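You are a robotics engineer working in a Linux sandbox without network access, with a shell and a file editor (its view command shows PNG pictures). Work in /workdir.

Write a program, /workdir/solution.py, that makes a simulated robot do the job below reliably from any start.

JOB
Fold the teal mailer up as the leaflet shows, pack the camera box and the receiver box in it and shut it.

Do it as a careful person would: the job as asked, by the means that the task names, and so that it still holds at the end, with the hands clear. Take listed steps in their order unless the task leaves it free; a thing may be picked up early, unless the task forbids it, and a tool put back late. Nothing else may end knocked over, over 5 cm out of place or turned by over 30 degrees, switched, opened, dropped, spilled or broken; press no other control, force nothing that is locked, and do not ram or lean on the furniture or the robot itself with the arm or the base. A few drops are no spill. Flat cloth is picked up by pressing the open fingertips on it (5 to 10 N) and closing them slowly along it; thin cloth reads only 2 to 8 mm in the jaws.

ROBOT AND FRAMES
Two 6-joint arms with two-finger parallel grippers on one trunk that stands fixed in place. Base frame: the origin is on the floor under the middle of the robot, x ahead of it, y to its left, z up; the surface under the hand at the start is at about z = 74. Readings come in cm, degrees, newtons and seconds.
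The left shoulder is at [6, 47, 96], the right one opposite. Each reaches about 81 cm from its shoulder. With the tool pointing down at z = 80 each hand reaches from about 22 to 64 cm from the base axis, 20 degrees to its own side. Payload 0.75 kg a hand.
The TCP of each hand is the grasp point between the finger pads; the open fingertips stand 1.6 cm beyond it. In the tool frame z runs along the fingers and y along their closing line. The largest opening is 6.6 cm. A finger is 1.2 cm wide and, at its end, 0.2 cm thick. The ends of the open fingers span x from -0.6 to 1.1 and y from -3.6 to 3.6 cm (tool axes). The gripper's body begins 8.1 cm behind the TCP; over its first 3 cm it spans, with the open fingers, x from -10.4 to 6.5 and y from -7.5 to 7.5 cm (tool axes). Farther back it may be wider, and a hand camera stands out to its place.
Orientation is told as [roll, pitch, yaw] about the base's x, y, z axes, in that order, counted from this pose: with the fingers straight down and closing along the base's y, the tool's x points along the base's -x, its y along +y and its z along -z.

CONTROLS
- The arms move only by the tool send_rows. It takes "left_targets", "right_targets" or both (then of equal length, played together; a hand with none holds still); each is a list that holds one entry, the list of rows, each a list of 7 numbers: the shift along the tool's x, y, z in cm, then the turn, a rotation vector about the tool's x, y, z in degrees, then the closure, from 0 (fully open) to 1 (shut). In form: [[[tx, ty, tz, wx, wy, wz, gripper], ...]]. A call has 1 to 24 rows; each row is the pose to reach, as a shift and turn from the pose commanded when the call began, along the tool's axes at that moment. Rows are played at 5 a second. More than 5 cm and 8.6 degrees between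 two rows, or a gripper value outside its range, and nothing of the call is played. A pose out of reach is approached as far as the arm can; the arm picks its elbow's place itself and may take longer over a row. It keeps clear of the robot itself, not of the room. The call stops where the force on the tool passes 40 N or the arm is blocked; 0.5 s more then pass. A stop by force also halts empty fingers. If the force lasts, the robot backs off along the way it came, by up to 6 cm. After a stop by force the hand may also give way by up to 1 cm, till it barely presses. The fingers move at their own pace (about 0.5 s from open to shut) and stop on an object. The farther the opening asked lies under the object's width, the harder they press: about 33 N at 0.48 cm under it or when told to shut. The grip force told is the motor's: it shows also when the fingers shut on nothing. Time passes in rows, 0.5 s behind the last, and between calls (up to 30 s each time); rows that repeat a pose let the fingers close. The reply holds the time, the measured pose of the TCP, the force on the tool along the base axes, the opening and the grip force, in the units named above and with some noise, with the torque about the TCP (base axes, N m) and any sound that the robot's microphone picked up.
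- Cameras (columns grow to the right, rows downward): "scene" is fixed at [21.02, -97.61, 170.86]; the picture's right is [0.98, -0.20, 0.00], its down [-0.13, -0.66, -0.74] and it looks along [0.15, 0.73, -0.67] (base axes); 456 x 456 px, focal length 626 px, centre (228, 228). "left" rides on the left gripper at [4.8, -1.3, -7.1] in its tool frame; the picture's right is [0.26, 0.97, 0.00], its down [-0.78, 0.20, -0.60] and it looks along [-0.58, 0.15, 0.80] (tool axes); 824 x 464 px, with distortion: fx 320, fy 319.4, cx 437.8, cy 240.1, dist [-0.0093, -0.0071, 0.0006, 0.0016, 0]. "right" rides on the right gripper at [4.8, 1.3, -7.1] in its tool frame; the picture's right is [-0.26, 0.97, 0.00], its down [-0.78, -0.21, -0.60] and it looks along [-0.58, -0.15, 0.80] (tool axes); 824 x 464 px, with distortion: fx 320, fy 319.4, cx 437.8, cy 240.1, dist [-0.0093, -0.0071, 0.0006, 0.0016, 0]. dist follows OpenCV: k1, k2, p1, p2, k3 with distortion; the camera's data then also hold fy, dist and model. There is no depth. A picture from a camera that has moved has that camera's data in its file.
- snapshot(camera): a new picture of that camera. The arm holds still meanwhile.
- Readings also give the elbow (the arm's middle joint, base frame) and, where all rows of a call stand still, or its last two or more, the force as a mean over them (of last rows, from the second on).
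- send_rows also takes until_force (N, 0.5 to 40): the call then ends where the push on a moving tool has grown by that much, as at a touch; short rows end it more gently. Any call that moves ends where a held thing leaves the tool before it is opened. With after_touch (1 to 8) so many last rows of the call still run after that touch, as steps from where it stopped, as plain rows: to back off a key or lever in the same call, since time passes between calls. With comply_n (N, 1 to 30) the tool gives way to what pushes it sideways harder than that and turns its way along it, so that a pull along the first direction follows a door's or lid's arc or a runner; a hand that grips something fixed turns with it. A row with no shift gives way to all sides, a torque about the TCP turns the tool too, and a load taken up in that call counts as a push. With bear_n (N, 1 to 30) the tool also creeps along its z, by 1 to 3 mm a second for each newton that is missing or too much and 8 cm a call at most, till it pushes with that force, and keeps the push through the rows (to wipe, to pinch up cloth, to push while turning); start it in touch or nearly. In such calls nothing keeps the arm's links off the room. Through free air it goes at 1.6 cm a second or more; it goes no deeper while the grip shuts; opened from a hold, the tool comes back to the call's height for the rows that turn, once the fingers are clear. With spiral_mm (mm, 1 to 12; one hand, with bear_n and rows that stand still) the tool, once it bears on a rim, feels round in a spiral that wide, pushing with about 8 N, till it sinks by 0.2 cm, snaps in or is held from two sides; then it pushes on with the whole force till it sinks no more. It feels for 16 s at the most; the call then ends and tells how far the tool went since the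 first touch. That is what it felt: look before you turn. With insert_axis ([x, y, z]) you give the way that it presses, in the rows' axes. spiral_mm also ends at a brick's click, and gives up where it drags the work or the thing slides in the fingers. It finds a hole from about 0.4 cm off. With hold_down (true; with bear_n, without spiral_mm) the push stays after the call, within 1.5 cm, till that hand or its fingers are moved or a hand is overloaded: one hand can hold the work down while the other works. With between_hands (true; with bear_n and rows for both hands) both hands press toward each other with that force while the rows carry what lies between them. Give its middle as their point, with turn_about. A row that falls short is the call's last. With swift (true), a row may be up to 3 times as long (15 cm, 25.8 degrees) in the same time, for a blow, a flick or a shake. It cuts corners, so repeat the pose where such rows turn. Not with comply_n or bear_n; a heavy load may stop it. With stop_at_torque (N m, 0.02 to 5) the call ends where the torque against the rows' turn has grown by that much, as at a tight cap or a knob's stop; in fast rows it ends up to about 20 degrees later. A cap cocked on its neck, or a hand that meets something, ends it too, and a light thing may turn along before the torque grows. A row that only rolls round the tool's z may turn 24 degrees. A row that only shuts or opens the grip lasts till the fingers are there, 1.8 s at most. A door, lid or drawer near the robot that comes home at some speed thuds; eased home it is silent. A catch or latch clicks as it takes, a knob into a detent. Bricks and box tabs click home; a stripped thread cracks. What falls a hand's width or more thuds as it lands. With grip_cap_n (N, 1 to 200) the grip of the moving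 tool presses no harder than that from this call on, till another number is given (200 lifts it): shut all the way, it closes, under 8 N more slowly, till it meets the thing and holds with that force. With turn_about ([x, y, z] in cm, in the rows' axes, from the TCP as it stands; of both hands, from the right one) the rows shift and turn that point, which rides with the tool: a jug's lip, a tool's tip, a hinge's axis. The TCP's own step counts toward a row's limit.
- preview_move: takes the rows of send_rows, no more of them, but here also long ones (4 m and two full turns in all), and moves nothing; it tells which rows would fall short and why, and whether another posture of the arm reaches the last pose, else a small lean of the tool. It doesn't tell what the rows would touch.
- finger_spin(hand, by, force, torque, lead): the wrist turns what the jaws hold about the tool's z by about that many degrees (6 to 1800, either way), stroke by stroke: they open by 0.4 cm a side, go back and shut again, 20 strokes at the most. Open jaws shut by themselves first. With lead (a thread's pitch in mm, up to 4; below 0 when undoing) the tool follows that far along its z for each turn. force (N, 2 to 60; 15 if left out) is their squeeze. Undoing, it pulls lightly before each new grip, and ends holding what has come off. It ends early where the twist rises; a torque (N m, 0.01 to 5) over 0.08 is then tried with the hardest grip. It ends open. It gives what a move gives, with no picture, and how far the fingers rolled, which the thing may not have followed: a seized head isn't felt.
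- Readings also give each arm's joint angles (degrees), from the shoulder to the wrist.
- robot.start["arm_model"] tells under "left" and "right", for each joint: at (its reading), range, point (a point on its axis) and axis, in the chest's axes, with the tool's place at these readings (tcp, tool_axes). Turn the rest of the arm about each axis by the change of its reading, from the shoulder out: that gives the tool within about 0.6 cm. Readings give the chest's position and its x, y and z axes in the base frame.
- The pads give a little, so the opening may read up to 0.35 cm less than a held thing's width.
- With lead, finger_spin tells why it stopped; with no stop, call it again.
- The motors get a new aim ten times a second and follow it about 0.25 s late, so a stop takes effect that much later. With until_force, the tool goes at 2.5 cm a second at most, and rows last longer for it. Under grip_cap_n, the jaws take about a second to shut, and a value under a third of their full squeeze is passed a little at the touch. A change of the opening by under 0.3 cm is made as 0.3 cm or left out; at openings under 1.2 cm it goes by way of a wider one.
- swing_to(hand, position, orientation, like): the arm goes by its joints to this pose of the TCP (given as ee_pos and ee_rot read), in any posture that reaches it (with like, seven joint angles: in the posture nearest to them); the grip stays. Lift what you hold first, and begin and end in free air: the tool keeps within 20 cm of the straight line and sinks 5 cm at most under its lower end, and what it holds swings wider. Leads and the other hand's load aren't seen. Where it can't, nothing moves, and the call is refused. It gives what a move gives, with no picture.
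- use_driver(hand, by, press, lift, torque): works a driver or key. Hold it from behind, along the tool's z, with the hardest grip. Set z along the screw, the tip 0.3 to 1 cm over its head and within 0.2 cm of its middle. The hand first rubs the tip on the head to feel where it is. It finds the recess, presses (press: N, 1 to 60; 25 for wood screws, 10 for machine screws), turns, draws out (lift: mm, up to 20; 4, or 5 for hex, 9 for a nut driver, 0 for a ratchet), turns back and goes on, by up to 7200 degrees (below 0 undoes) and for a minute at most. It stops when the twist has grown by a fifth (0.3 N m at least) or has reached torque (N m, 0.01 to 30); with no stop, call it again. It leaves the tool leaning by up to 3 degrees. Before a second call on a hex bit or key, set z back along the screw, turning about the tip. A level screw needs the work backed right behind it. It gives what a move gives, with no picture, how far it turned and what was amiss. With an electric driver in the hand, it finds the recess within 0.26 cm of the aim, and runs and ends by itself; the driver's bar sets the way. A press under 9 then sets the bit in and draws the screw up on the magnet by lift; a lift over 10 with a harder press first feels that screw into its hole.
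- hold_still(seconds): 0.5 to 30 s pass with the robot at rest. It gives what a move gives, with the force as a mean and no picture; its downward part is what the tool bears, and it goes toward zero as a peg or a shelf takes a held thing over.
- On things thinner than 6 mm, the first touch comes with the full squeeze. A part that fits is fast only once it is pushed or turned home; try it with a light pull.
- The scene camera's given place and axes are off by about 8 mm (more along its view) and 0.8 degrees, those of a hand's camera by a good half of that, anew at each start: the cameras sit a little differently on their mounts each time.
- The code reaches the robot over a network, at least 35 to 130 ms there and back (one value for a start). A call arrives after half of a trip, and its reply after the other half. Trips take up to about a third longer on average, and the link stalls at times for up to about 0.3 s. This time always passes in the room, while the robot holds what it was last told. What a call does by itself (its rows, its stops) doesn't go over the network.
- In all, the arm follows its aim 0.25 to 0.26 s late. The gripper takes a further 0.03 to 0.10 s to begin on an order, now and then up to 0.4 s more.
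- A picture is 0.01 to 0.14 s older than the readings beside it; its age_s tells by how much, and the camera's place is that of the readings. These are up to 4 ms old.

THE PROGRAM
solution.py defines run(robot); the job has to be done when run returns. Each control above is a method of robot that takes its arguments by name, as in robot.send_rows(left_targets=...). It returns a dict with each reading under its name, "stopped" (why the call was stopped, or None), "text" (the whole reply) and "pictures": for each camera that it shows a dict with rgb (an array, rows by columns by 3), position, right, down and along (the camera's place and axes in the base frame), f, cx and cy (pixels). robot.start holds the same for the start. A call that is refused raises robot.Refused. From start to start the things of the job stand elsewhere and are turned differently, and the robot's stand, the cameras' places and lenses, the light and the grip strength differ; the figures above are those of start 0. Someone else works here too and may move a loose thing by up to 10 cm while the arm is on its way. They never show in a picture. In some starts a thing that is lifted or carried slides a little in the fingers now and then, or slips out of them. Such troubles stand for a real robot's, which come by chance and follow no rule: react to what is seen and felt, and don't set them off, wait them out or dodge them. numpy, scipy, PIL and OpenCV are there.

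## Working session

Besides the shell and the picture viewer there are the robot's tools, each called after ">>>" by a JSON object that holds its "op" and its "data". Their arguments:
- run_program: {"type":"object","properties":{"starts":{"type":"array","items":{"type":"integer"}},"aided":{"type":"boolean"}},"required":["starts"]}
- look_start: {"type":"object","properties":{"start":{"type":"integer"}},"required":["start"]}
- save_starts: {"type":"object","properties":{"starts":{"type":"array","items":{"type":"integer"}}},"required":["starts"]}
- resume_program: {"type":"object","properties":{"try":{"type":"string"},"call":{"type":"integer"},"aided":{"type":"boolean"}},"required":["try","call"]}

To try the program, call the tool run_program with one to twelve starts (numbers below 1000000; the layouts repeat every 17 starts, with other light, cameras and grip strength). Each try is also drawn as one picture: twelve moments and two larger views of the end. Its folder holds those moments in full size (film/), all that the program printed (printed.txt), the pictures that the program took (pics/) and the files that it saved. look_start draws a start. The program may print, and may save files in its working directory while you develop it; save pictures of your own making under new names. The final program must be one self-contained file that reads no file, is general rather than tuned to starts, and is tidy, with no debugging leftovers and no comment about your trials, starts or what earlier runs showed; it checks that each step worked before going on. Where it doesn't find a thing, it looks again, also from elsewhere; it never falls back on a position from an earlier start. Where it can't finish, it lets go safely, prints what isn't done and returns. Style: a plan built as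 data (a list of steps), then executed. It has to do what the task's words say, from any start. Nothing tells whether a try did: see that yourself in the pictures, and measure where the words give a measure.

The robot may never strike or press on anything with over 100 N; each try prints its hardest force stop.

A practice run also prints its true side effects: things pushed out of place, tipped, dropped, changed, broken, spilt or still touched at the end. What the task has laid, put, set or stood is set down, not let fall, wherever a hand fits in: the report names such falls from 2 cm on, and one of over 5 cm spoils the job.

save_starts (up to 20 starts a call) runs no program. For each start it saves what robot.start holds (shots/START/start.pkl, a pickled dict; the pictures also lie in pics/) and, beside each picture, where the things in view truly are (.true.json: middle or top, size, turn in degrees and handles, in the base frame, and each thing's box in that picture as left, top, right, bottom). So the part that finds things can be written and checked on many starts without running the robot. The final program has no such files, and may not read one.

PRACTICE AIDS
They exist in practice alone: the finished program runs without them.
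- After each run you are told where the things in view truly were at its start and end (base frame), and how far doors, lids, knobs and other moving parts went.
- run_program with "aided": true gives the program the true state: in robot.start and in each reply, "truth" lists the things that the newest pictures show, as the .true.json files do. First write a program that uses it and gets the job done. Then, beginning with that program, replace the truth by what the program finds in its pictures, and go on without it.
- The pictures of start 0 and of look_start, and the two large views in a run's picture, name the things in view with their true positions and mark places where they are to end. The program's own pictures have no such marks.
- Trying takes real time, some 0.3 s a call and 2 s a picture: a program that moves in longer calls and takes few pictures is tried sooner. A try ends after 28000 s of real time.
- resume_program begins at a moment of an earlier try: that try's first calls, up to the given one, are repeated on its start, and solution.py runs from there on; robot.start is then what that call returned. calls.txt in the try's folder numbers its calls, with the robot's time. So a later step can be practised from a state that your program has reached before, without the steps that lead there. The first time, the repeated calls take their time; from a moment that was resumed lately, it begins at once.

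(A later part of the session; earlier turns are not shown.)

```bash
cd /workdir; ls; wc -l src/*.py; cat solution.py
```

```text
__pycache__
build.py
cl.py
dev.py
fake.py
harness.py
lib.py
mont.py
o.sh
old
pics
runs
shots
sim.py
solution.py
src
st3.py
start0
t1.py
t2.py
t3.py
t4.py
t5.py
vis.py
work.py
  287 src/a_base.py
  106 src/b_model.py
  229 src/c_vision.py
   99 src/d_job.py
  112 src/e_fold.py
  833 total
import sys; sys.path.insert(0,'/workdir')
from harness import *
@guarded
def run(robot):
    j=begin(robot,'037_start6:peeled')
    j.fold_front(LEFT); j.mailer.folds['front']=85
    def g(a): return goal(vec(-5.65,9,4)+rz(a)@vec(0.3,4,0),tool(-90,30),0)
    j.approach({LEFT:g(-30)})
    for a in (20,45,70):
        j.go(LEFT,*[g(b) for b in range(a-40,a+1,10) if b>a-25],dwell=1); j.note('ear %d'%a,LEFT)
    j.rise(LEFT); j.note('off'); j.rise(RIGHT)
    j.inspect({'front':range(50,110,5),('front ear',1):range(-50,20,10)})
```

```bash
cd /workdir; cat src/a_base.py src/b_model.py
```

```text
"""Fold the teal mailer, pack the camera box and the receiver box in it and shut it.

Lengths are in cm, angles in degrees, forces in newtons.  The mailer frame has its origin on the
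table under the middle of the mailer's floor, X toward the lid, Y to the left and Z up.
"""
from collections import namedtuple

import cv2
import numpy as np
from scipy import ndimage
from scipy.spatial.transform import Rotation

TABLE = 74.0
LEFT, RIGHT = 1, -1
EX, EY, EZ = np.eye(3)


class Trouble(Exception):
    """A move or a look did not go as planned."""


# ---------------------------------------------------------------------------------- geometry

def turn(vector):
    return Rotation.from_rotvec(vector, degrees=True).as_matrix()


def turn_vector(matrix):
    return Rotation.from_matrix(matrix).as_rotvec(degrees=True)


def axis_turn(axis, angle):
    c, s = np.cos(np.radians(angle)), np.sin(np.radians(angle))
    i, j = (axis + 1) % 3, (axis + 2) % 3
    matrix = np.eye(3)
    matrix[i, i], matrix[i, j], matrix[j, i], matrix[j, j] = c, -s, s, c
    return matrix


def rx(angle):
    return axis_turn(0, angle)


def ry(angle):
    return axis_turn(1, angle)


def rz(angle):
    return axis_turn(2, angle)


def cos(angle):
    return np.cos(np.radians(angle))


def sin(angle):
    return np.sin(np.radians(angle))


def bearing(vector):
    return np.degrees(np.arctan2(vector[1], vector[0]))


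def wrap(angle, period=360):
    return (angle + period / 2) % period - period / 2


def vec(*values):
    return np.array(values, float)


def robust_fit(residuals, x, mean, spread, scale, rounds=4):
    """Gauss-Newton with Cauchy weights and a Gaussian prior; returns the fit and its spread."""
    x, prior = np.array(x, float), np.diag(1 / np.asarray(spread, float) ** 2)
    for _ in range(rounds):
        r = residuals(x)
        jacobian = np.array([(residuals(x + d) - r) / 0.01 for d in 0.01 * np.eye(len(x))]).T
        weighted = jacobian / (scale ** 2 + r ** 2)[:, None]
        normal = weighted.T @ jacobian + prior
        x -= np.linalg.solve(normal, weighted.T @ r + prior @ (x - mean))
    return x, np.sqrt(np.diag(np.linalg.inv(normal)))


# -------------------------------------------------------------------------------------- arms

FINGERS_DOWN = np.diag([-1.0, 1.0, -1.0])
FLANGE = np.array([[0.0, 0.0, 1.0], [0.0, 1.0, 0.0], [-1.0, 0.0, 0.0]])
UPPER_ARM, ELBOW_OFFSET, FOREARM, HAND = 30.594, 11.31, 30.0, 20.0
JOINT_RANGE = np.array([[-175, 175], [-104, 70], [2, 178], [-175, 175], [-105, 126], [-175, 175]])
JOINT_STIFFNESS = vec(66, 210, 210, 40, 150, 10)      # N m per radian
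OPEN = 6.6
TIP = vec(0.22, 0, 1.57)                              # between the fingertips, in the tool frame

# A goal for a hand: the tool's point `tip` goes to `point`, with these axes and this opening,
# while the hand pushes with the force `push`.
Goal = namedtuple("Goal", "point axes opening tip push", defaults=(None, TIP, np.zeros(3)))


def tool(heading, lean=0, spin=0):
    """Tool axes with the fingers pointing `lean` off straight down, toward `heading`."""
    return rz(heading) @ ry(-lean) @ FINGERS_DOWN @ rz(spin)


class Arm:
    """Kinematics of one arm, with its calibration and a model of its soft, sticky joints."""

    def __init__(self, side, start):
        self.side, self.name = side, "left" if side == LEFT else "right"
        self.shoulder = np.array(start["chest position"], float) + vec(6, 47 * side, 0)
        axes = Rotation.from_euler("xyz", start[self.name + "_ee_rot"], degrees=True).as_matrix() @ FINGERS_DOWN
        camera = start["pictures"][self.name]
        self.mount = (axes.T @ np.subtract(camera["position"], start[self.name + "_ee_pos"]),
                      axes.T @ np.array([camera["right"], camera["down"], camera["along"]], float).T)
        self.offsets, self.shift, self.tool_shift = np.zeros(6), np.zeros(3), np.zeros(3)
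        self.camera_error = np.zeros(6)
        self.trim, self.slack = np.zeros(6), np.zeros(6)
        self.opening, self.push = OPEN, np.zeros(3)
        self.joints = self.rounding = self.width = self.grip = self.aim = self.command = None

    def chain(self, q):
        """Points on the six joint axes, their directions, and the pose of the tool."""
        waist = rz(-self.side * q[0])
        elbow = self.shoulder + waist @ ry(q[1] + ELBOW_OFFSET) @ EZ * UPPER_ARM
        forearm = waist @ ry(q[1] + q[2] - 90)
        wrist = elbow + forearm[:, 0] * FOREARM
        rolled = forearm @ rx(-self.side * q[3])
        axes = rolled @ ry(q[4]) @ rx(-self.side * q[5]) @ FLANGE
        points = np.array([self.shoulder, self.shoulder, elbow, wrist, wrist, wrist])
        directions = np.array([-self.side * EZ, waist[:, 1], waist[:, 1], -self.side * forearm[:, 0],
                               rolled[:, 1], -self.side * axes[:, 2]])
        return points, directions, (wrist + HAND * axes[:, 2], axes)

    def read_pose(self, q):
        """The tool's pose as the robot reckons it from its joints."""
        return self.chain(q)[2]

    def true_pose(self, q):
        point, axes = self.read_pose(q + self.offsets)
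        return point + self.shift + axes @ self.tool_shift, axes

    def true_mount(self):
        return self.mount[0] + self.camera_error[:3], turn(self.camera_error[3:]) @ self.mount[1]

    def camera_pose(self, q):
        (point, axes), (offset, facing) = self.true_pose(q), self.true_mount()
        return point + axes @ offset, axes @ facing

    def solve(self, point, axes, near):
        """The joint readings nearest to `near` that truly put the tool at this pose."""
        return self.invert(point - self.shift - axes @ self.tool_shift, axes, near + self.offsets) - self.offsets

    def invert(self, point, axes, near):
        """The inverse of read_pose."""
        reach = point - HAND * axes[:, 2] - self.shoulder
        length = np.linalg.norm(reach)
        if length > UPPER_ARM + FOREARM - 0.6:
            raise Trouble("a pose is out of the %s arm's reach" % self.name)
        lift = np.arccos((UPPER_ARM ** 2 + length ** 2 - FOREARM ** 2) / (2 * UPPER_ARM * length))
        bend = np.arccos((UPPER_ARM ** 2 + FOREARM ** 2 - length ** 2) / (2 * UPPER_ARM * FOREARM))
        q1 = np.degrees(np.arccos(reach[2] / length) - lift) - ELBOW_OFFSET
        q2 = 180 - np.degrees(bend) + ELBOW_OFFSET
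        wrist = (rz(bearing(reach)) @ ry(q1 + q2 - 90)).T @ axes @ FLANGE.T
        u, v, w = Rotation.from_matrix(wrist).as_euler("XYX", degrees=True)
        options = [vec(-self.side * bearing(reach), q1, q2, wrap(-self.side * (u + flip)),
                       sign * v, wrap(-self.side * (w + flip))) for sign, flip in ((1, 0), (-1, 180))]
        return min(options, key=lambda q: np.abs(q - near).sum())

    def command_for(self, q, push):
        """The pose to command so that the joints come to q against sag, friction and the push."""
        points, directions, (point, axes) = self.chain(q)
        lever = np.cross(point - 10 * axes[:, 2] - points, -EZ)
        weight = (lever * directions).sum(1)
        sag = vec(0, 0.025, 0.004, 0, 0, 0) * weight
        friction = vec(0.13, 0.08, 0.33, 0.17, 0.18, 0.05) + vec(0, 0.014, 0, 0, 0, 0) * abs(weight)
        torque = (np.cross(point + TIP[2] * axes[:, 2] - points, push) * directions).sum(1) / 100
        self.slack = np.clip(self.slack + (q - self.aim) / 0.15, -1, 1)
        self.aim, self.push = q, push
        lead = np.degrees(torque / JOINT_STIFFNESS) + friction * self.slack - sag + self.trim
        return self.read_pose(q + lead)

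    def at(self, tip=TIP):
        """Where a point of the tool truly is."""
        point, axes = self.true_pose(self.joints)
        return point + self.rounding + axes @ tip

    def aimed(self, tip=TIP):
        """The goal that the hand was last sent to."""
        point, axes = self.true_pose(self.aim)
        return Goal(point + axes @ tip, axes, self.opening, tip, self.push)


class Body:
    """Both arms: turns goals in the base frame into rows and plays them."""

    def __init__(self, robot):
        self.robot = robot
        self.arms = {side: Arm(side, robot.start) for side in (LEFT, RIGHT)}
        self.take(robot.start)
        self.restart()

    def take(self, reply):
        self.reply = reply
        for arm in self.arms.values():
            arm.joints = np.delete(np.array(reply[arm.name + "_joint angles"], float), 2)
            arm.rounding = reply[arm.name + "_ee_pos"] - arm.read_pose(arm.joints)[0]
            arm.width, arm.grip = reply[arm.name + "_gripper_width"], reply[arm.name + "_finger_force"]

    def restart(self):
        """Go on from where the arms are, as the robot does after a stop."""
        for arm in self.arms.values():
            arm.aim, arm.push, arm.trim = arm.joints, np.zeros(3), np.zeros(6)
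            arm.command = arm.read_pose(arm.joints)

    def anchor(self, arm):
        """Give the hand an absolute command, so that the commanded pose is known exactly."""
        arm.command = point, axes = arm.command_for(arm.aim, np.zeros(3))
        angles = Rotation.from_matrix(axes @ FINGERS_DOWN).as_euler("xyz", degrees=True)
        self.take(self.robot.swing_to(hand=arm.name, position=point.tolist(), orientation=angles.tolist(),
                                      like=np.insert(arm.aim, 2, 0).tolist()))

    def play(self, paths, **options):
        """Play equally long lists of (joints, opening, push), one for each moving arm."""
        for first in range(0, len(next(iter(paths.values()))), 24):
            targets = {}
            for arm, path in paths.items():
                origin, axes = arm.command
                rows = []
                for q, arm.opening, push in path[first:first + 24]:
                    arm.command = arm.command_for(q, push)
                    rows.append([*(axes.T @ (arm.command[0] - origin)).tolist(),
                                 *turn_vector(axes.T @ arm.command[1]).tolist(),
                                 float(np.clip(1 - arm.opening / OPEN, 0, 1))])
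                targets[arm.name + "_targets"] = [rows]
            self.take(self.robot.send_rows(**targets, **options))
            short = [key for key, value in self.reply.items() if "out of reach" in key and value]
            if self.reply["stopped"] or short:
                self.restart()
                raise Trouble("a move was cut short: %s" % (self.reply["stopped"] or short[0]))

    @staticmethod
    def trace(arm, goals, step, swing):
        """Rows that lead the tool through the goals in straight lines."""
        q, opening, push, path = arm.aim, arm.opening, arm.push, []
        for goal in goals:
            point, axes = arm.true_pose(q)
            point = point + axes @ goal.tip
            twist = turn_vector(axes.T @ goal.axes)
            width = opening if goal.opening is None else goal.opening
            count = 1 + int(max(np.linalg.norm(goal.point - point) / step, np.linalg.norm(twist) / swing,
                                np.linalg.norm(goal.push - push) / 4) - 1e-3)
            for k in np.arange(1, count + 1) / count:
                turned = axes @ turn(k * twist)
                q = arm.solve(point + k * (goal.point - point) - turned @ goal.tip, turned, q)
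                path.append((q, opening + k * (width - opening), push + k * (goal.push - push)))
            opening, push = width, goal.push
        return path

    def move(self, plans, step=2.0, swing=5.0, dwell=0, **options):
        """Lead each arm in `plans` through its list of goals."""
        paths = {arm: self.trace(arm, goals, step, swing) for arm, goals in plans.items()}
        count = max(map(len, paths.values())) + dwell
        self.play({arm: path + path[-1:] * (count - len(path)) for arm, path in paths.items()}, **options)

    def sweep(self, targets, opening=None):
        """Take each arm to its target joints along a straight line in joint space."""
        def rows_needed(arm, q):
            poses = [arm.read_pose(arm.aim + k * (q - arm.aim)) for k in np.linspace(0, 1, 9)]
            return max(max(np.linalg.norm(b[0] - a[0]) / 3.2, np.linalg.norm(turn_vector(a[1].T @ b[1])) / 6.5)
                       for a, b in zip(poses, poses[1:])) * 8

        for arm in targets:
            arm.trim = np.zeros(6)
        count = 1 + int(max(rows_needed(arm, q) for arm, q in targets.items()))
        self.play({arm: [(arm.aim + k / count * (q - arm.aim), arm.opening if opening is None else opening,
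                          np.zeros(3)) for k in range(1, count + 1)] for arm, q in targets.items()})

    def settle(self, *arms, within=0.12):
        """Trim away what is left between aim and reading; for hands in free air only."""
        for _ in range(3):
            off = [arm for arm in arms if np.linalg.norm(arm.at() - arm.aimed().point) > within]
            if not off:
                break
            for arm in off:
                lack = arm.aim - arm.joints
                way = np.where(np.abs(lack) > 0.08, np.sign(lack), arm.slack)
                arm.trim, arm.slack = np.clip(arm.trim + 0.9 * lack * (way == arm.slack), -1, 1), way
            self.play({arm: [(arm.aim, arm.opening, arm.push)] for arm in off})


# ------------------------------------------------------------------------------ the mailer

CARD = 0.3


def arc(x, y, radius, start, end, count):
    return [(x + radius * cos(a), y + radius * sin(a)) for a in np.linspace(start, end, count)]


def mirrored(half):
    return half + [(x, -y) for x, y in reversed(half)]


# A panel of the flat blank: its parent, a point on its crease, the crease's axis, its outline.
Panel = namedtuple("Panel", "parent pivot axis outline")


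def blank_panels():
    panels = {
        "floor": Panel(None, (0, 0), EZ, mirrored([(-5.65, 9.33), (5.65, 9.33)])),
        "front": Panel("floor", (-5.65, 0), EY,
                       mirrored(arc(-11.9, 0, 1, 15, 90, 4) + [(-11.9, 8.97), (-5.65, 8.97)])),
        "back": Panel("floor", (5.65, 0), -EY, mirrored([(5.65, 8.97), (11.95, 8.97)])),
        "lid": Panel("back", (11.95, 0), -EY, mirrored([(11.95, 8.2), (23.0, 8.2)])),
        "tuck": Panel("lid", (23.0, 0), -EY, mirrored([(23.0, 7.7)] + arc(26.55, 5.7, 2, 90, 0, 4))),
    }
    ear = [(5.97, 8.97), (6.03, 13.6), (6.3, 14.15), (10.25, 14.15), (11.55, 11.7), (11.7, 8.97)]
    wing = [(12.1, 8.2), (12.6, 9.75), (13.55, 11.15), (15.05, 12.5), (16.8, 13.55), (20.4, 13.55), (22.15, 8.2)]
    for side in (LEFT, RIGHT):
        for name, parent, crease, outline in (
                ("front ear", "front", 9.0, [(-x, y) for x, y in ear]),
                ("back ear", "back", 9.0, ear),
                ("wing", "lid", 8.17, wing),
                ("outer", "floor", 9.33, [(-5.8, 9.33), (-5.8, 15.63), (5.8, 15.63), (5.8, 9.33)]),
                ("top", ("outer", side), 15.63, [(-5.33, 15.63), (-5.33, 16.3), (5.33, 16.3), (5.33, 15.63)]),
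                ("inner", ("top", side), 16.3, [(-5.33, 16.3), (-5.13, 22.43), (5.13, 22.43), (5.33, 16.3)])):
            panels[name, side] = Panel(parent, (0, side * crease), side * EX, [(x, side * y) for x, y in outline])
    return panels


PANELS = blank_panels()


class Mailer:
    """Where the mailer lies (x, y, yaw) and how far each panel is folded."""

    def __init__(self, place, folds=None):
        self.place = np.array(place, float)
        self.folds = {name: 0.0 for name in PANELS} if folds is None else dict(folds)

    @property
    def axes(self):
        return rz(self.place[2])

    def to_base(self, points):
        return np.asarray(points, float) @ self.axes.T + vec(*self.place[:2], TABLE)

    def from_base(self, points):
        return (np.asarray(points, float) - vec(*self.place[:2], TABLE)) @ self.axes

    def frames(self):
        """For each panel, the turn and shift that take the flat blank's points to the base frame."""
        frames = {None: (self.axes, vec(*self.place[:2], TABLE))}
        for name, panel in PANELS.items():
            axes, origin = frames[panel.parent]
            pivot, index = vec(*panel.pivot, CARD / 2), int(np.abs(panel.axis).argmax())
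            folded = axes @ axis_turn(index, panel.axis[index] * self.folds[name])
            frames[name] = folded, origin + (axes - folded) @ pivot
        return frames


def edge_samples(outline, step=0.6, margin=0.3):
    """Points along an outline, and the outward normal at each."""
    corners = np.array(outline, float)
    following = np.roll(corners, -1, 0)
    sense = np.sign((corners[:, 0] * following[:, 1] - corners[:, 1] * following[:, 0]).sum())
    points, normals = [], []
    for a, b in zip(corners, following):
        length = np.linalg.norm(b - a)
        count = int((length - 2 * margin) / step + 1) if length > 2 * margin else 0
        along = (b - a) / length
        for k in range(count):
            points.append((a + b) / 2 + along * step * (k - (count - 1) / 2))
            normals.append(sense * vec(along[1], -along[0]))
    return np.array(points), np.array(normals)


def all_edges():
    """Samples of all panels' outlines: the panel of each, its point and its normal in the flat blank."""
    samples = [edge_samples(panel.outline) for panel in PANELS.values()]
    owners = np.concatenate([[index] * len(points) for index, (points, _) in enumerate(samples)])
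    return (owners, *(np.pad(np.concatenate(part), ((0, 0), (0, 1))) for part in zip(*samples)))


def panel_map():
    """The flat blank as a raster of millimetres that holds each panel's number, from 1 on."""
    raster = np.zeros((601, 601), np.uint8)
    for index, panel in enumerate(PANELS.values()):
        cv2.fillPoly(raster, [np.round(10 * np.array(panel.outline)[:, ::-1] + 300).astype(np.int32)], index + 1)
    return raster


EDGE_OWNER, EDGE_POINT, EDGE_NORMAL = all_edges()
PANEL_MAP = panel_map()
```

```bash
cd /workdir; cat src/c_vision.py src/d_job.py
```

```text
# ------------------------------------------------------------------------------------ vision

class View:
    """A picture, what its colours say, and where its camera is."""

    def __init__(self, picture, arm=None):
        self.lens = (picture["f"], picture.get("fy", picture["f"]), picture["cx"] - 0.5, picture["cy"] - 0.5)
        self.distortion = picture.get("dist", np.zeros(5))
        self.origin = np.array(picture["position"], float)
        self.axes = np.array([picture["right"], picture["down"], picture["along"]], float).T
        if arm:
            axes = self.axes @ arm.mount[1].T
            self.joints = arm.invert(self.origin - axes @ arm.mount[0], axes, arm.joints)
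            self.origin, self.axes = arm.camera_pose(self.joints)
        self.rgb = cv2.GaussianBlur(np.asarray(picture["rgb"], np.float32), (0, 0), 0.7)
        red, green, blue = cv2.split(self.rgb)
        self.light = self.rgb.mean(2)
        self.tint = green - red
        teal = (self.tint > 0.3 * self.light) & (self.tint > 14) & (blue - red > 0.5 * self.tint) & (blue < 1.35 * green)
        plain = (self.tint < 0.15 * self.light) & (self.light > 85)
        self.evidence = teal.astype(np.float32) - plain

    def project(self, points, pose=None):
        origin, axes = pose or (self.origin, self.axes)
        local = (np.asarray(points, float) - origin) @ axes
        depth = np.maximum(local[..., 2], 1e-3)
        x, y = local[..., 0] / depth, local[..., 1] / depth
        k1, k2, p1, p2, k3 = self.distortion
        r = np.minimum(x * x + y * y, 4)
        gain = 1 + k1 * r + k2 * r ** 2 + k3 * r ** 3
        x, y = (x * gain + 2 * p1 * x * y + p2 * (r + 2 * x * x), y * gain + p1 * (r + 2 * y * y) + 2 * p2 * x * y)
        fx, fy, cx, cy = self.lens
        return np.stack([fx * x + cx, fy * y + cy], -1)

    def rays(self, pixels, pose=None):
        fx, fy, cx, cy = self.lens
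        flat = cv2.undistortPoints(np.array(pixels, float).reshape(-1, 1, 2), np.array([[fx, 0, cx], [0, fy, cy], [0, 0, 1]]),
                                   np.array(self.distortion, float))[:, 0]
        return np.c_[flat, np.ones(len(flat))] @ (pose[1] if pose else self.axes).T

    def moved(self, error):
        """The camera's pose after a shift and a turn in its own axes."""
        return self.origin + self.axes @ error[:3], self.axes @ turn(error[3:])


def sample(image, pixels):
    pixels = np.clip(pixels, -9999, 9999).astype(np.float32)
    return cv2.remap(image, pixels[..., 0], pixels[..., 1], cv2.INTER_LINEAR)


def stack_frames(mailer):
    frames = mailer.frames()
    return np.array([frames[name][0] for name in PANELS]), np.array([frames[name][1] for name in PANELS])


def place_points(mailer, owners, points):
    axes, origins = stack_frames(mailer)
    return np.einsum("nij,nj->ni", axes[owners], points) + origins[owners]


def covered(mailer, origin, rays):
    """Which rays from `origin` meet the mailer."""
    turns, origins = stack_frames(mailer)
    starts = np.einsum("pi,pij->pj", origin - origins, turns) - CARD / 2 * EZ
    ways = rays @ turns
    depth = -starts[:, None, 2] / (ways[..., 2] + 1e-9)
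    cells = np.clip(10 * (starts[:, None, :2] + depth[..., None] * ways[..., :2]) + 300.5, 0, 600).astype(int)
    return ((PANEL_MAP[cells[..., 0], cells[..., 1]] == np.arange(1, len(turns) + 1)[:, None]) & (depth > 0)).any(0)


# Edge samples of the mailer matched in a picture: their panels, their points in the flat blank,
# the pixels where they were found and the edges' normals there.
Matches = namedtuple("Matches", "owners points pixels normals")


def match_outline(view, mailer, reach, pose=None):
    """Look for the step from teal to table within `reach` pixels of each edge of the silhouette."""
    origin, axes = pose or (view.origin, view.axes)
    turns, origins = stack_frames(mailer)
    inside_seen = ((origin - origins) * turns[:, :, 2]).sum(1) > CARD / 2
    flat = EDGE_POINT + np.outer(inside_seen[EDGE_OWNER] * CARD, EZ)
    points, outward, along = (place_points(mailer, EDGE_OWNER, flat + 0.05 * step)
                              for step in (0, EDGE_NORMAL, np.cross(EDGE_NORMAL, EZ)))
    pixels = view.project(points, pose)
    normals = (view.project(along, pose) - pixels)[:, ::-1] * vec(-1, 1)
    normals /= np.linalg.norm(normals, axis=1)[:, None] + 1e-9
    normals *= np.sign(((view.project(outward, pose) - pixels) * normals).sum(1))[:, None]
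    steps = np.arange(-reach - 5, reach + 5.1, 0.5)
    lines = pixels[:, None] + normals[:, None] * steps[None, :, None]
    tint, evidence = sample(view.tint, lines), sample(view.evidence, lines)
    drop = tint[:, 8:-12] - tint[:, 12:-8]
    score = np.where((evidence[:, 4:-16] > 0.5) & (evidence[:, 20:] < -0.5), drop, 0)
    rows = np.arange(len(points))
    best = np.argmax(score * np.exp(-0.5 * (steps[10:-10] / reach) ** 2), 1).clip(1, drop.shape[1] - 2)
    a, b, c = drop[rows, best - 1], drop[rows, best], drop[rows, best + 1]
    found = steps[10:-10][best] + 0.5 * np.clip(0.5 * (a - c) / np.minimum(a - 2 * b + c, -1e-3), -1, 1)
    depth = (points - origin) @ axes[:, 2]
    good = (score[rows, best] > 6) & (depth > 2)
    for gap in (0.3, 0.6):
        probes = pixels + normals * (gap * view.lens[0] / np.maximum(depth, 2))[:, None]
        good &= ~covered(mailer, origin, view.rays(np.clip(probes, -200, 1200), pose))
    return Matches(EDGE_OWNER[good], flat[good], (pixels + normals * found[:, None])[good], normals[good])


def misfit(view, matches, points, pose=None):
    """How many pixels each matched edge lies from where `points` would show."""
    return ((view.project(points, pose) - matches.pixels) * matches.normals).sum(1)


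def find_blank(view, centre=(36, 0, 0), shift=24, yaw=90, cell=0.5):
    """The best place of the flat blank near `centre`, and the share of its area that confirms it."""
    half = 32
    span = np.arange(-shift - half, shift + half + cell / 2, cell)
    x, y = np.meshgrid(centre[0] + span, centre[1] + span, indexing="ij")
    grid = np.stack([x, y, np.full_like(x, TABLE + CARD)], -1)
    ground = sample(view.evidence, view.project(grid)) * ((grid - view.origin) @ view.axes[:, 2] > 2)
    size, best = int(2 * half / cell) + 1, (-np.inf, None)
    for angle in centre[2] + np.arange(-yaw, yaw + 1, 2):
        shape = np.zeros((size, size), np.uint8)
        for panel in PANELS.values():
            corners = (np.array(panel.outline) @ rz(angle)[:2, :2].T + half)[:, ::-1] / cell
            cv2.fillPoly(shape, [np.round(corners * 16).astype(np.int32)], 1, shift=4)
        rim = cv2.dilate(shape, np.ones((9, 9), np.uint8)) - shape
        scores = cv2.matchTemplate(ground.astype(np.float32), shape.astype(np.float32) - rim, cv2.TM_CCORR)
        i, j = np.unravel_index(scores.argmax(), scores.shape)
        if scores[i, j] / (shape.sum() + rim.sum()) > best[0]:
            best = (scores[i, j] / (shape.sum() + rim.sum()),
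                    vec(centre[0] - shift + i * cell, centre[1] - shift + j * cell, angle))
    return best[1], best[0]


def locate_camera(view, mailer, start=np.zeros(6), reaches=(24, 12, 6, 3, 3)):
    """The correction of the camera's pose that fits the mailer's outline, and the matches."""
    error = start
    for reach in reaches:
        matches = match_outline(view, mailer, reach, view.moved(error))
        points = place_points(mailer, matches.owners, matches.points)
        if len(points) < 25:
            return None, None
        error, _ = robust_fit(lambda e: misfit(view, matches, points, view.moved(e)),
                              error, start, [2] * 3 + [3] * 3, reach / 3)
    if np.median(np.abs(misfit(view, matches, points, view.moved(error)))) > 0.8:
        return None, None
    return error, matches


def track(views, mailer, unsure=(), steps=(2, 1, 0.5)):
    """Fit the mailer's place and folds to the views.  `unsure` maps panels to the angles worth trying.

    Returns the fitted mailer and the number of edge samples that confirm it."""
    grids = []
    for view in views:
        pixels = np.stack(np.meshgrid(*(np.arange(4, size, 8) for size in view.tint.shape[::-1])), -1).reshape(-1, 2)
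        weights = view.evidence[pixels[:, 1], pixels[:, 0]]
        grids.append((view.origin, view.rays(pixels[weights != 0]), weights[weights != 0]))

    def state(x):
        return Mailer(x[:3], zip(PANELS, x[3:]))

    def overlap(x):
        return sum(weights @ covered(state(x), origin, rays) for origin, rays, weights in grids)

    x, units = np.r_[mailer.place, list(mailer.folds.values())], np.eye(3 + len(PANELS))
    slots = {name: 3 + index for index, name in enumerate(PANELS)}
    for step in steps:
        for name in unsure:
            tries = unsure[name] if step == steps[0] else x[slots[name]] + step * np.arange(-6, 7, 3)
            x = max((x + (angle - x[slots[name]]) * units[slots[name]] for angle in tries), key=overlap)
        best, moves = overlap(x), np.r_[units[:3], -units[:3]] * step * np.r_[1, 1, 3, np.zeros(len(PANELS))]
        for _ in range(12):
            gain, move = max(((overlap(x + move) - best, move) for move in moves), key=lambda pair: pair[0])
            if gain <= 2:
                break
            x, best = x + move, best + gain
    mean = x
    spread = [1, 1, 3] + [5 if name in unsure or mailer.folds[name] else 0.1 for name in PANELS]
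    for reach in (10, 5, 3):
        found = [(view, match_outline(view, state(x), reach)) for view in views]

        def residuals(x):
            return np.concatenate([misfit(view, matches, place_points(state(x), matches.owners, matches.points))
                                   for view, matches in found])

        x, _ = robust_fit(residuals, x, mean, spread, reach / 3, rounds=2)
    x[3:] *= np.array(spread[3:]) > 1
    return state(x), int((np.abs(residuals(x)) < 2).sum())


def fingertip_pixels(views, mount):
    """The two fingertips' corners in pictures of one open hand, whose camera is at `mount`."""
    light = np.percentile([view.rgb.max(2) for view in views], 80, axis=0)
    middle, far = views[0].project([TIP, 100 * EZ], mount)
    dark = ndimage.binary_opening(light < 0.35 * np.median(light[:100]) + 30)
    labels, _ = ndimage.label(dark)
    fingers = np.argwhere(np.isin(labels, labels[-2:][dark[-2:]]))[:, ::-1].astype(float)
    across = (fingers - middle) @ vec(far[1] - middle[1], middle[0] - far[0])
    tips = []
    for half in (fingers[across > 0], fingers[across < 0]):
        distance = np.linalg.norm(half - far, axis=1)
        tips.append(half[distance < distance.min() + 1].mean(0))
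    return np.array(tips)


FINGER_CORNERS = np.array([[0.68, -3.33, 1.55], [0.68, 3.33, 1.55]])


def calibrate(shots, mailer):
    """Fit the arms' joint offsets, their cameras' mounts and the blank's place to pictures of it.

    `shots` lists (view, matches) for each arm.  Returns the typical misfit in pixels."""
    tips = {arm: fingertip_pixels([view for view, _ in own], arm.mount) for arm, own in shots.items()}

    def residuals(x):
        mailer.place, result = x[:3], []
        for (arm, own), values in zip(shots.items(), x[3:].reshape(2, 18)):
            arm.offsets, arm.shift, arm.tool_shift, arm.camera_error = np.split(values, [6, 9, 12])
            result.append((own[0][0].project(FINGER_CORNERS, arm.true_mount()) - tips[arm]).ravel())
            result += [misfit(view, matches, mailer.to_base(matches.points), arm.camera_pose(view.joints)) / 3
                       for view, matches in own if matches is not None]
        return np.concatenate(result)

    mean = np.r_[mailer.place, np.zeros(36)]
    spread = [3, 3, 5] + 2 * ([1, 1, 1, 2.5, 2.5, 2.5] + [0.3] * 3 + [0.1] * 3 + [0.7] * 3 + [0.5] * 3)
    x = mean
    for scale in (20, 5, 1.5, 0.7):
        x, _ = robust_fit(residuals, x, mean, spread, scale, rounds=2)
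    return 3 * np.median(np.abs(residuals(x)))


# ------------------------------------------------------------------------- moving and looking

REST = vec(25, -30, 122, 0, 88, 0)
LOOK = vec(48, -10, 105, 0, 68, 0)
SURVEY = [vec(21, 26, 95, 21, 61, -116), vec(17, 16, 130, 80, 63, -43), vec(57, -10, 135, -50, 40, -12),
          vec(62, 44, 57, -11, 84, 33), vec(69, 27, 81, -15, 57, 113), vec(46, 5, 113, 2, 66, -29)]


def goal(point, axes, opening=None, tip=TIP, push=(0, 0, 0)):
    return Goal(np.array(point, float), axes, opening, np.array(tip, float), np.array(push, float))


def lowest_tip(axes, y=0.0):
    """The end of the fingertip at `y` on the closing line that touches the table first."""
    return TIP + vec(-0.5 * np.clip(axes[2, 0] / 0.05, -1, 1), y, 0)


class Worker:
    """Moves and looks.  Goals are written for the left hand in the mailer frame, and are
    mirrored for the right hand."""

    def __init__(self, robot):
        self.robot, self.body = robot, Body(robot)
        self.arms = self.body.arms
        self.mailer = self.scene_error = None

    def placed(self, side, local):
        mirror, axes = np.diag([1.0, side, 1.0]), self.mailer.axes
        return Goal(self.mailer.to_base(mirror @ local.point), axes @ mirror @ local.axes @ mirror,
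                    local.opening, mirror @ local.tip, axes @ mirror @ local.push)

    def go(self, side, *goals, **options):
        self.body.move({self.arms[side]: [self.placed(side, g) for g in goals]}, **options)

    def tip_at(self, side, tip=TIP):
        mirror = vec(1, side, 1)
        return mirror * self.mailer.from_base(self.arms[side].at(mirror * tip))

    def approach(self, goals, above=6.0):
        """Bring each hand in `goals` through free air over its goal, and down to it exactly."""
        targets = {self.arms[side]: self.placed(side, local) for side, local in goals.items()}
        opening = next(iter(goals.values())).opening
        self.body.sweep({arm: arm.solve(g.point + above * EZ - g.axes @ g.tip, g.axes, REST)
                         for arm, g in targets.items()}, opening)
        self.body.move({arm: [g] for arm, g in targets.items()}, dwell=1)
        self.body.settle(*targets)

    def rise(self, *sides, by=(0, 0, 7), opening=None):
        """Ease off any push, then move the hands by a step in the mailer frame."""
        eased = {self.arms[side]: self.arms[side].aimed()._replace(push=np.zeros(3)) for side in sides}
        self.body.move({arm: [g, g._replace(point=g.point + self.mailer.axes @ (vec(1, arm.side, 1) * by),
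                                            opening=opening)] for arm, g in eased.items()})

    def rest(self, *sides):
        self.body.sweep({self.arms[side]: REST for side in sides or self.arms})

    def hand_view(self, side):
        arm = self.arms[side]
        return View(self.robot.snapshot(camera=arm.name)["pictures"][arm.name], arm)

    def scene_view(self):
        view = View(self.robot.snapshot(camera="scene")["pictures"]["scene"])
        if self.scene_error is not None:
            view.origin, view.axes = view.moved(self.scene_error)
        return view

    def look(self, *sides, unsure=()):
        """Update the mailer's state from the hand cameras, as the hands stand."""
        self.robot.hold_still(seconds=0.5)
        self.views = [self.hand_view(side) for side in sides or self.arms]
        self.mailer, support = track(self.views, self.mailer, unsure)
        return support

    def inspect(self, unsure=()):
        """Draw both hands back and look at the mailer from either side."""
        self.body.sweep({arm: LOOK for arm in self.arms.values()}, OPEN)
        return self.look(unsure=unsure)

    def survey(self):
        """Find the flat blank, and use it as the target to calibrate arms and cameras."""
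        for arm in self.arms.values():
            self.body.anchor(arm)
        self.rest()
        self.mailer = Mailer(find_blank(self.scene_view())[0])
        shots = {}
        for side, arm in self.arms.items():
            shots[arm] = []
            for joints in SURVEY:
                self.body.sweep({arm: joints}, OPEN)
                self.robot.hold_still(seconds=0.5)
                view = self.hand_view(side)
                rough = Mailer(find_blank(view, self.mailer.place, 6, 10)[0])
                shots[arm].append((view, locate_camera(view, rough)[1]))
            self.rest(side)
        error = calibrate(shots, self.mailer)
        self.scene_error = locate_camera(self.scene_view(), self.mailer)[0]
        return error
```

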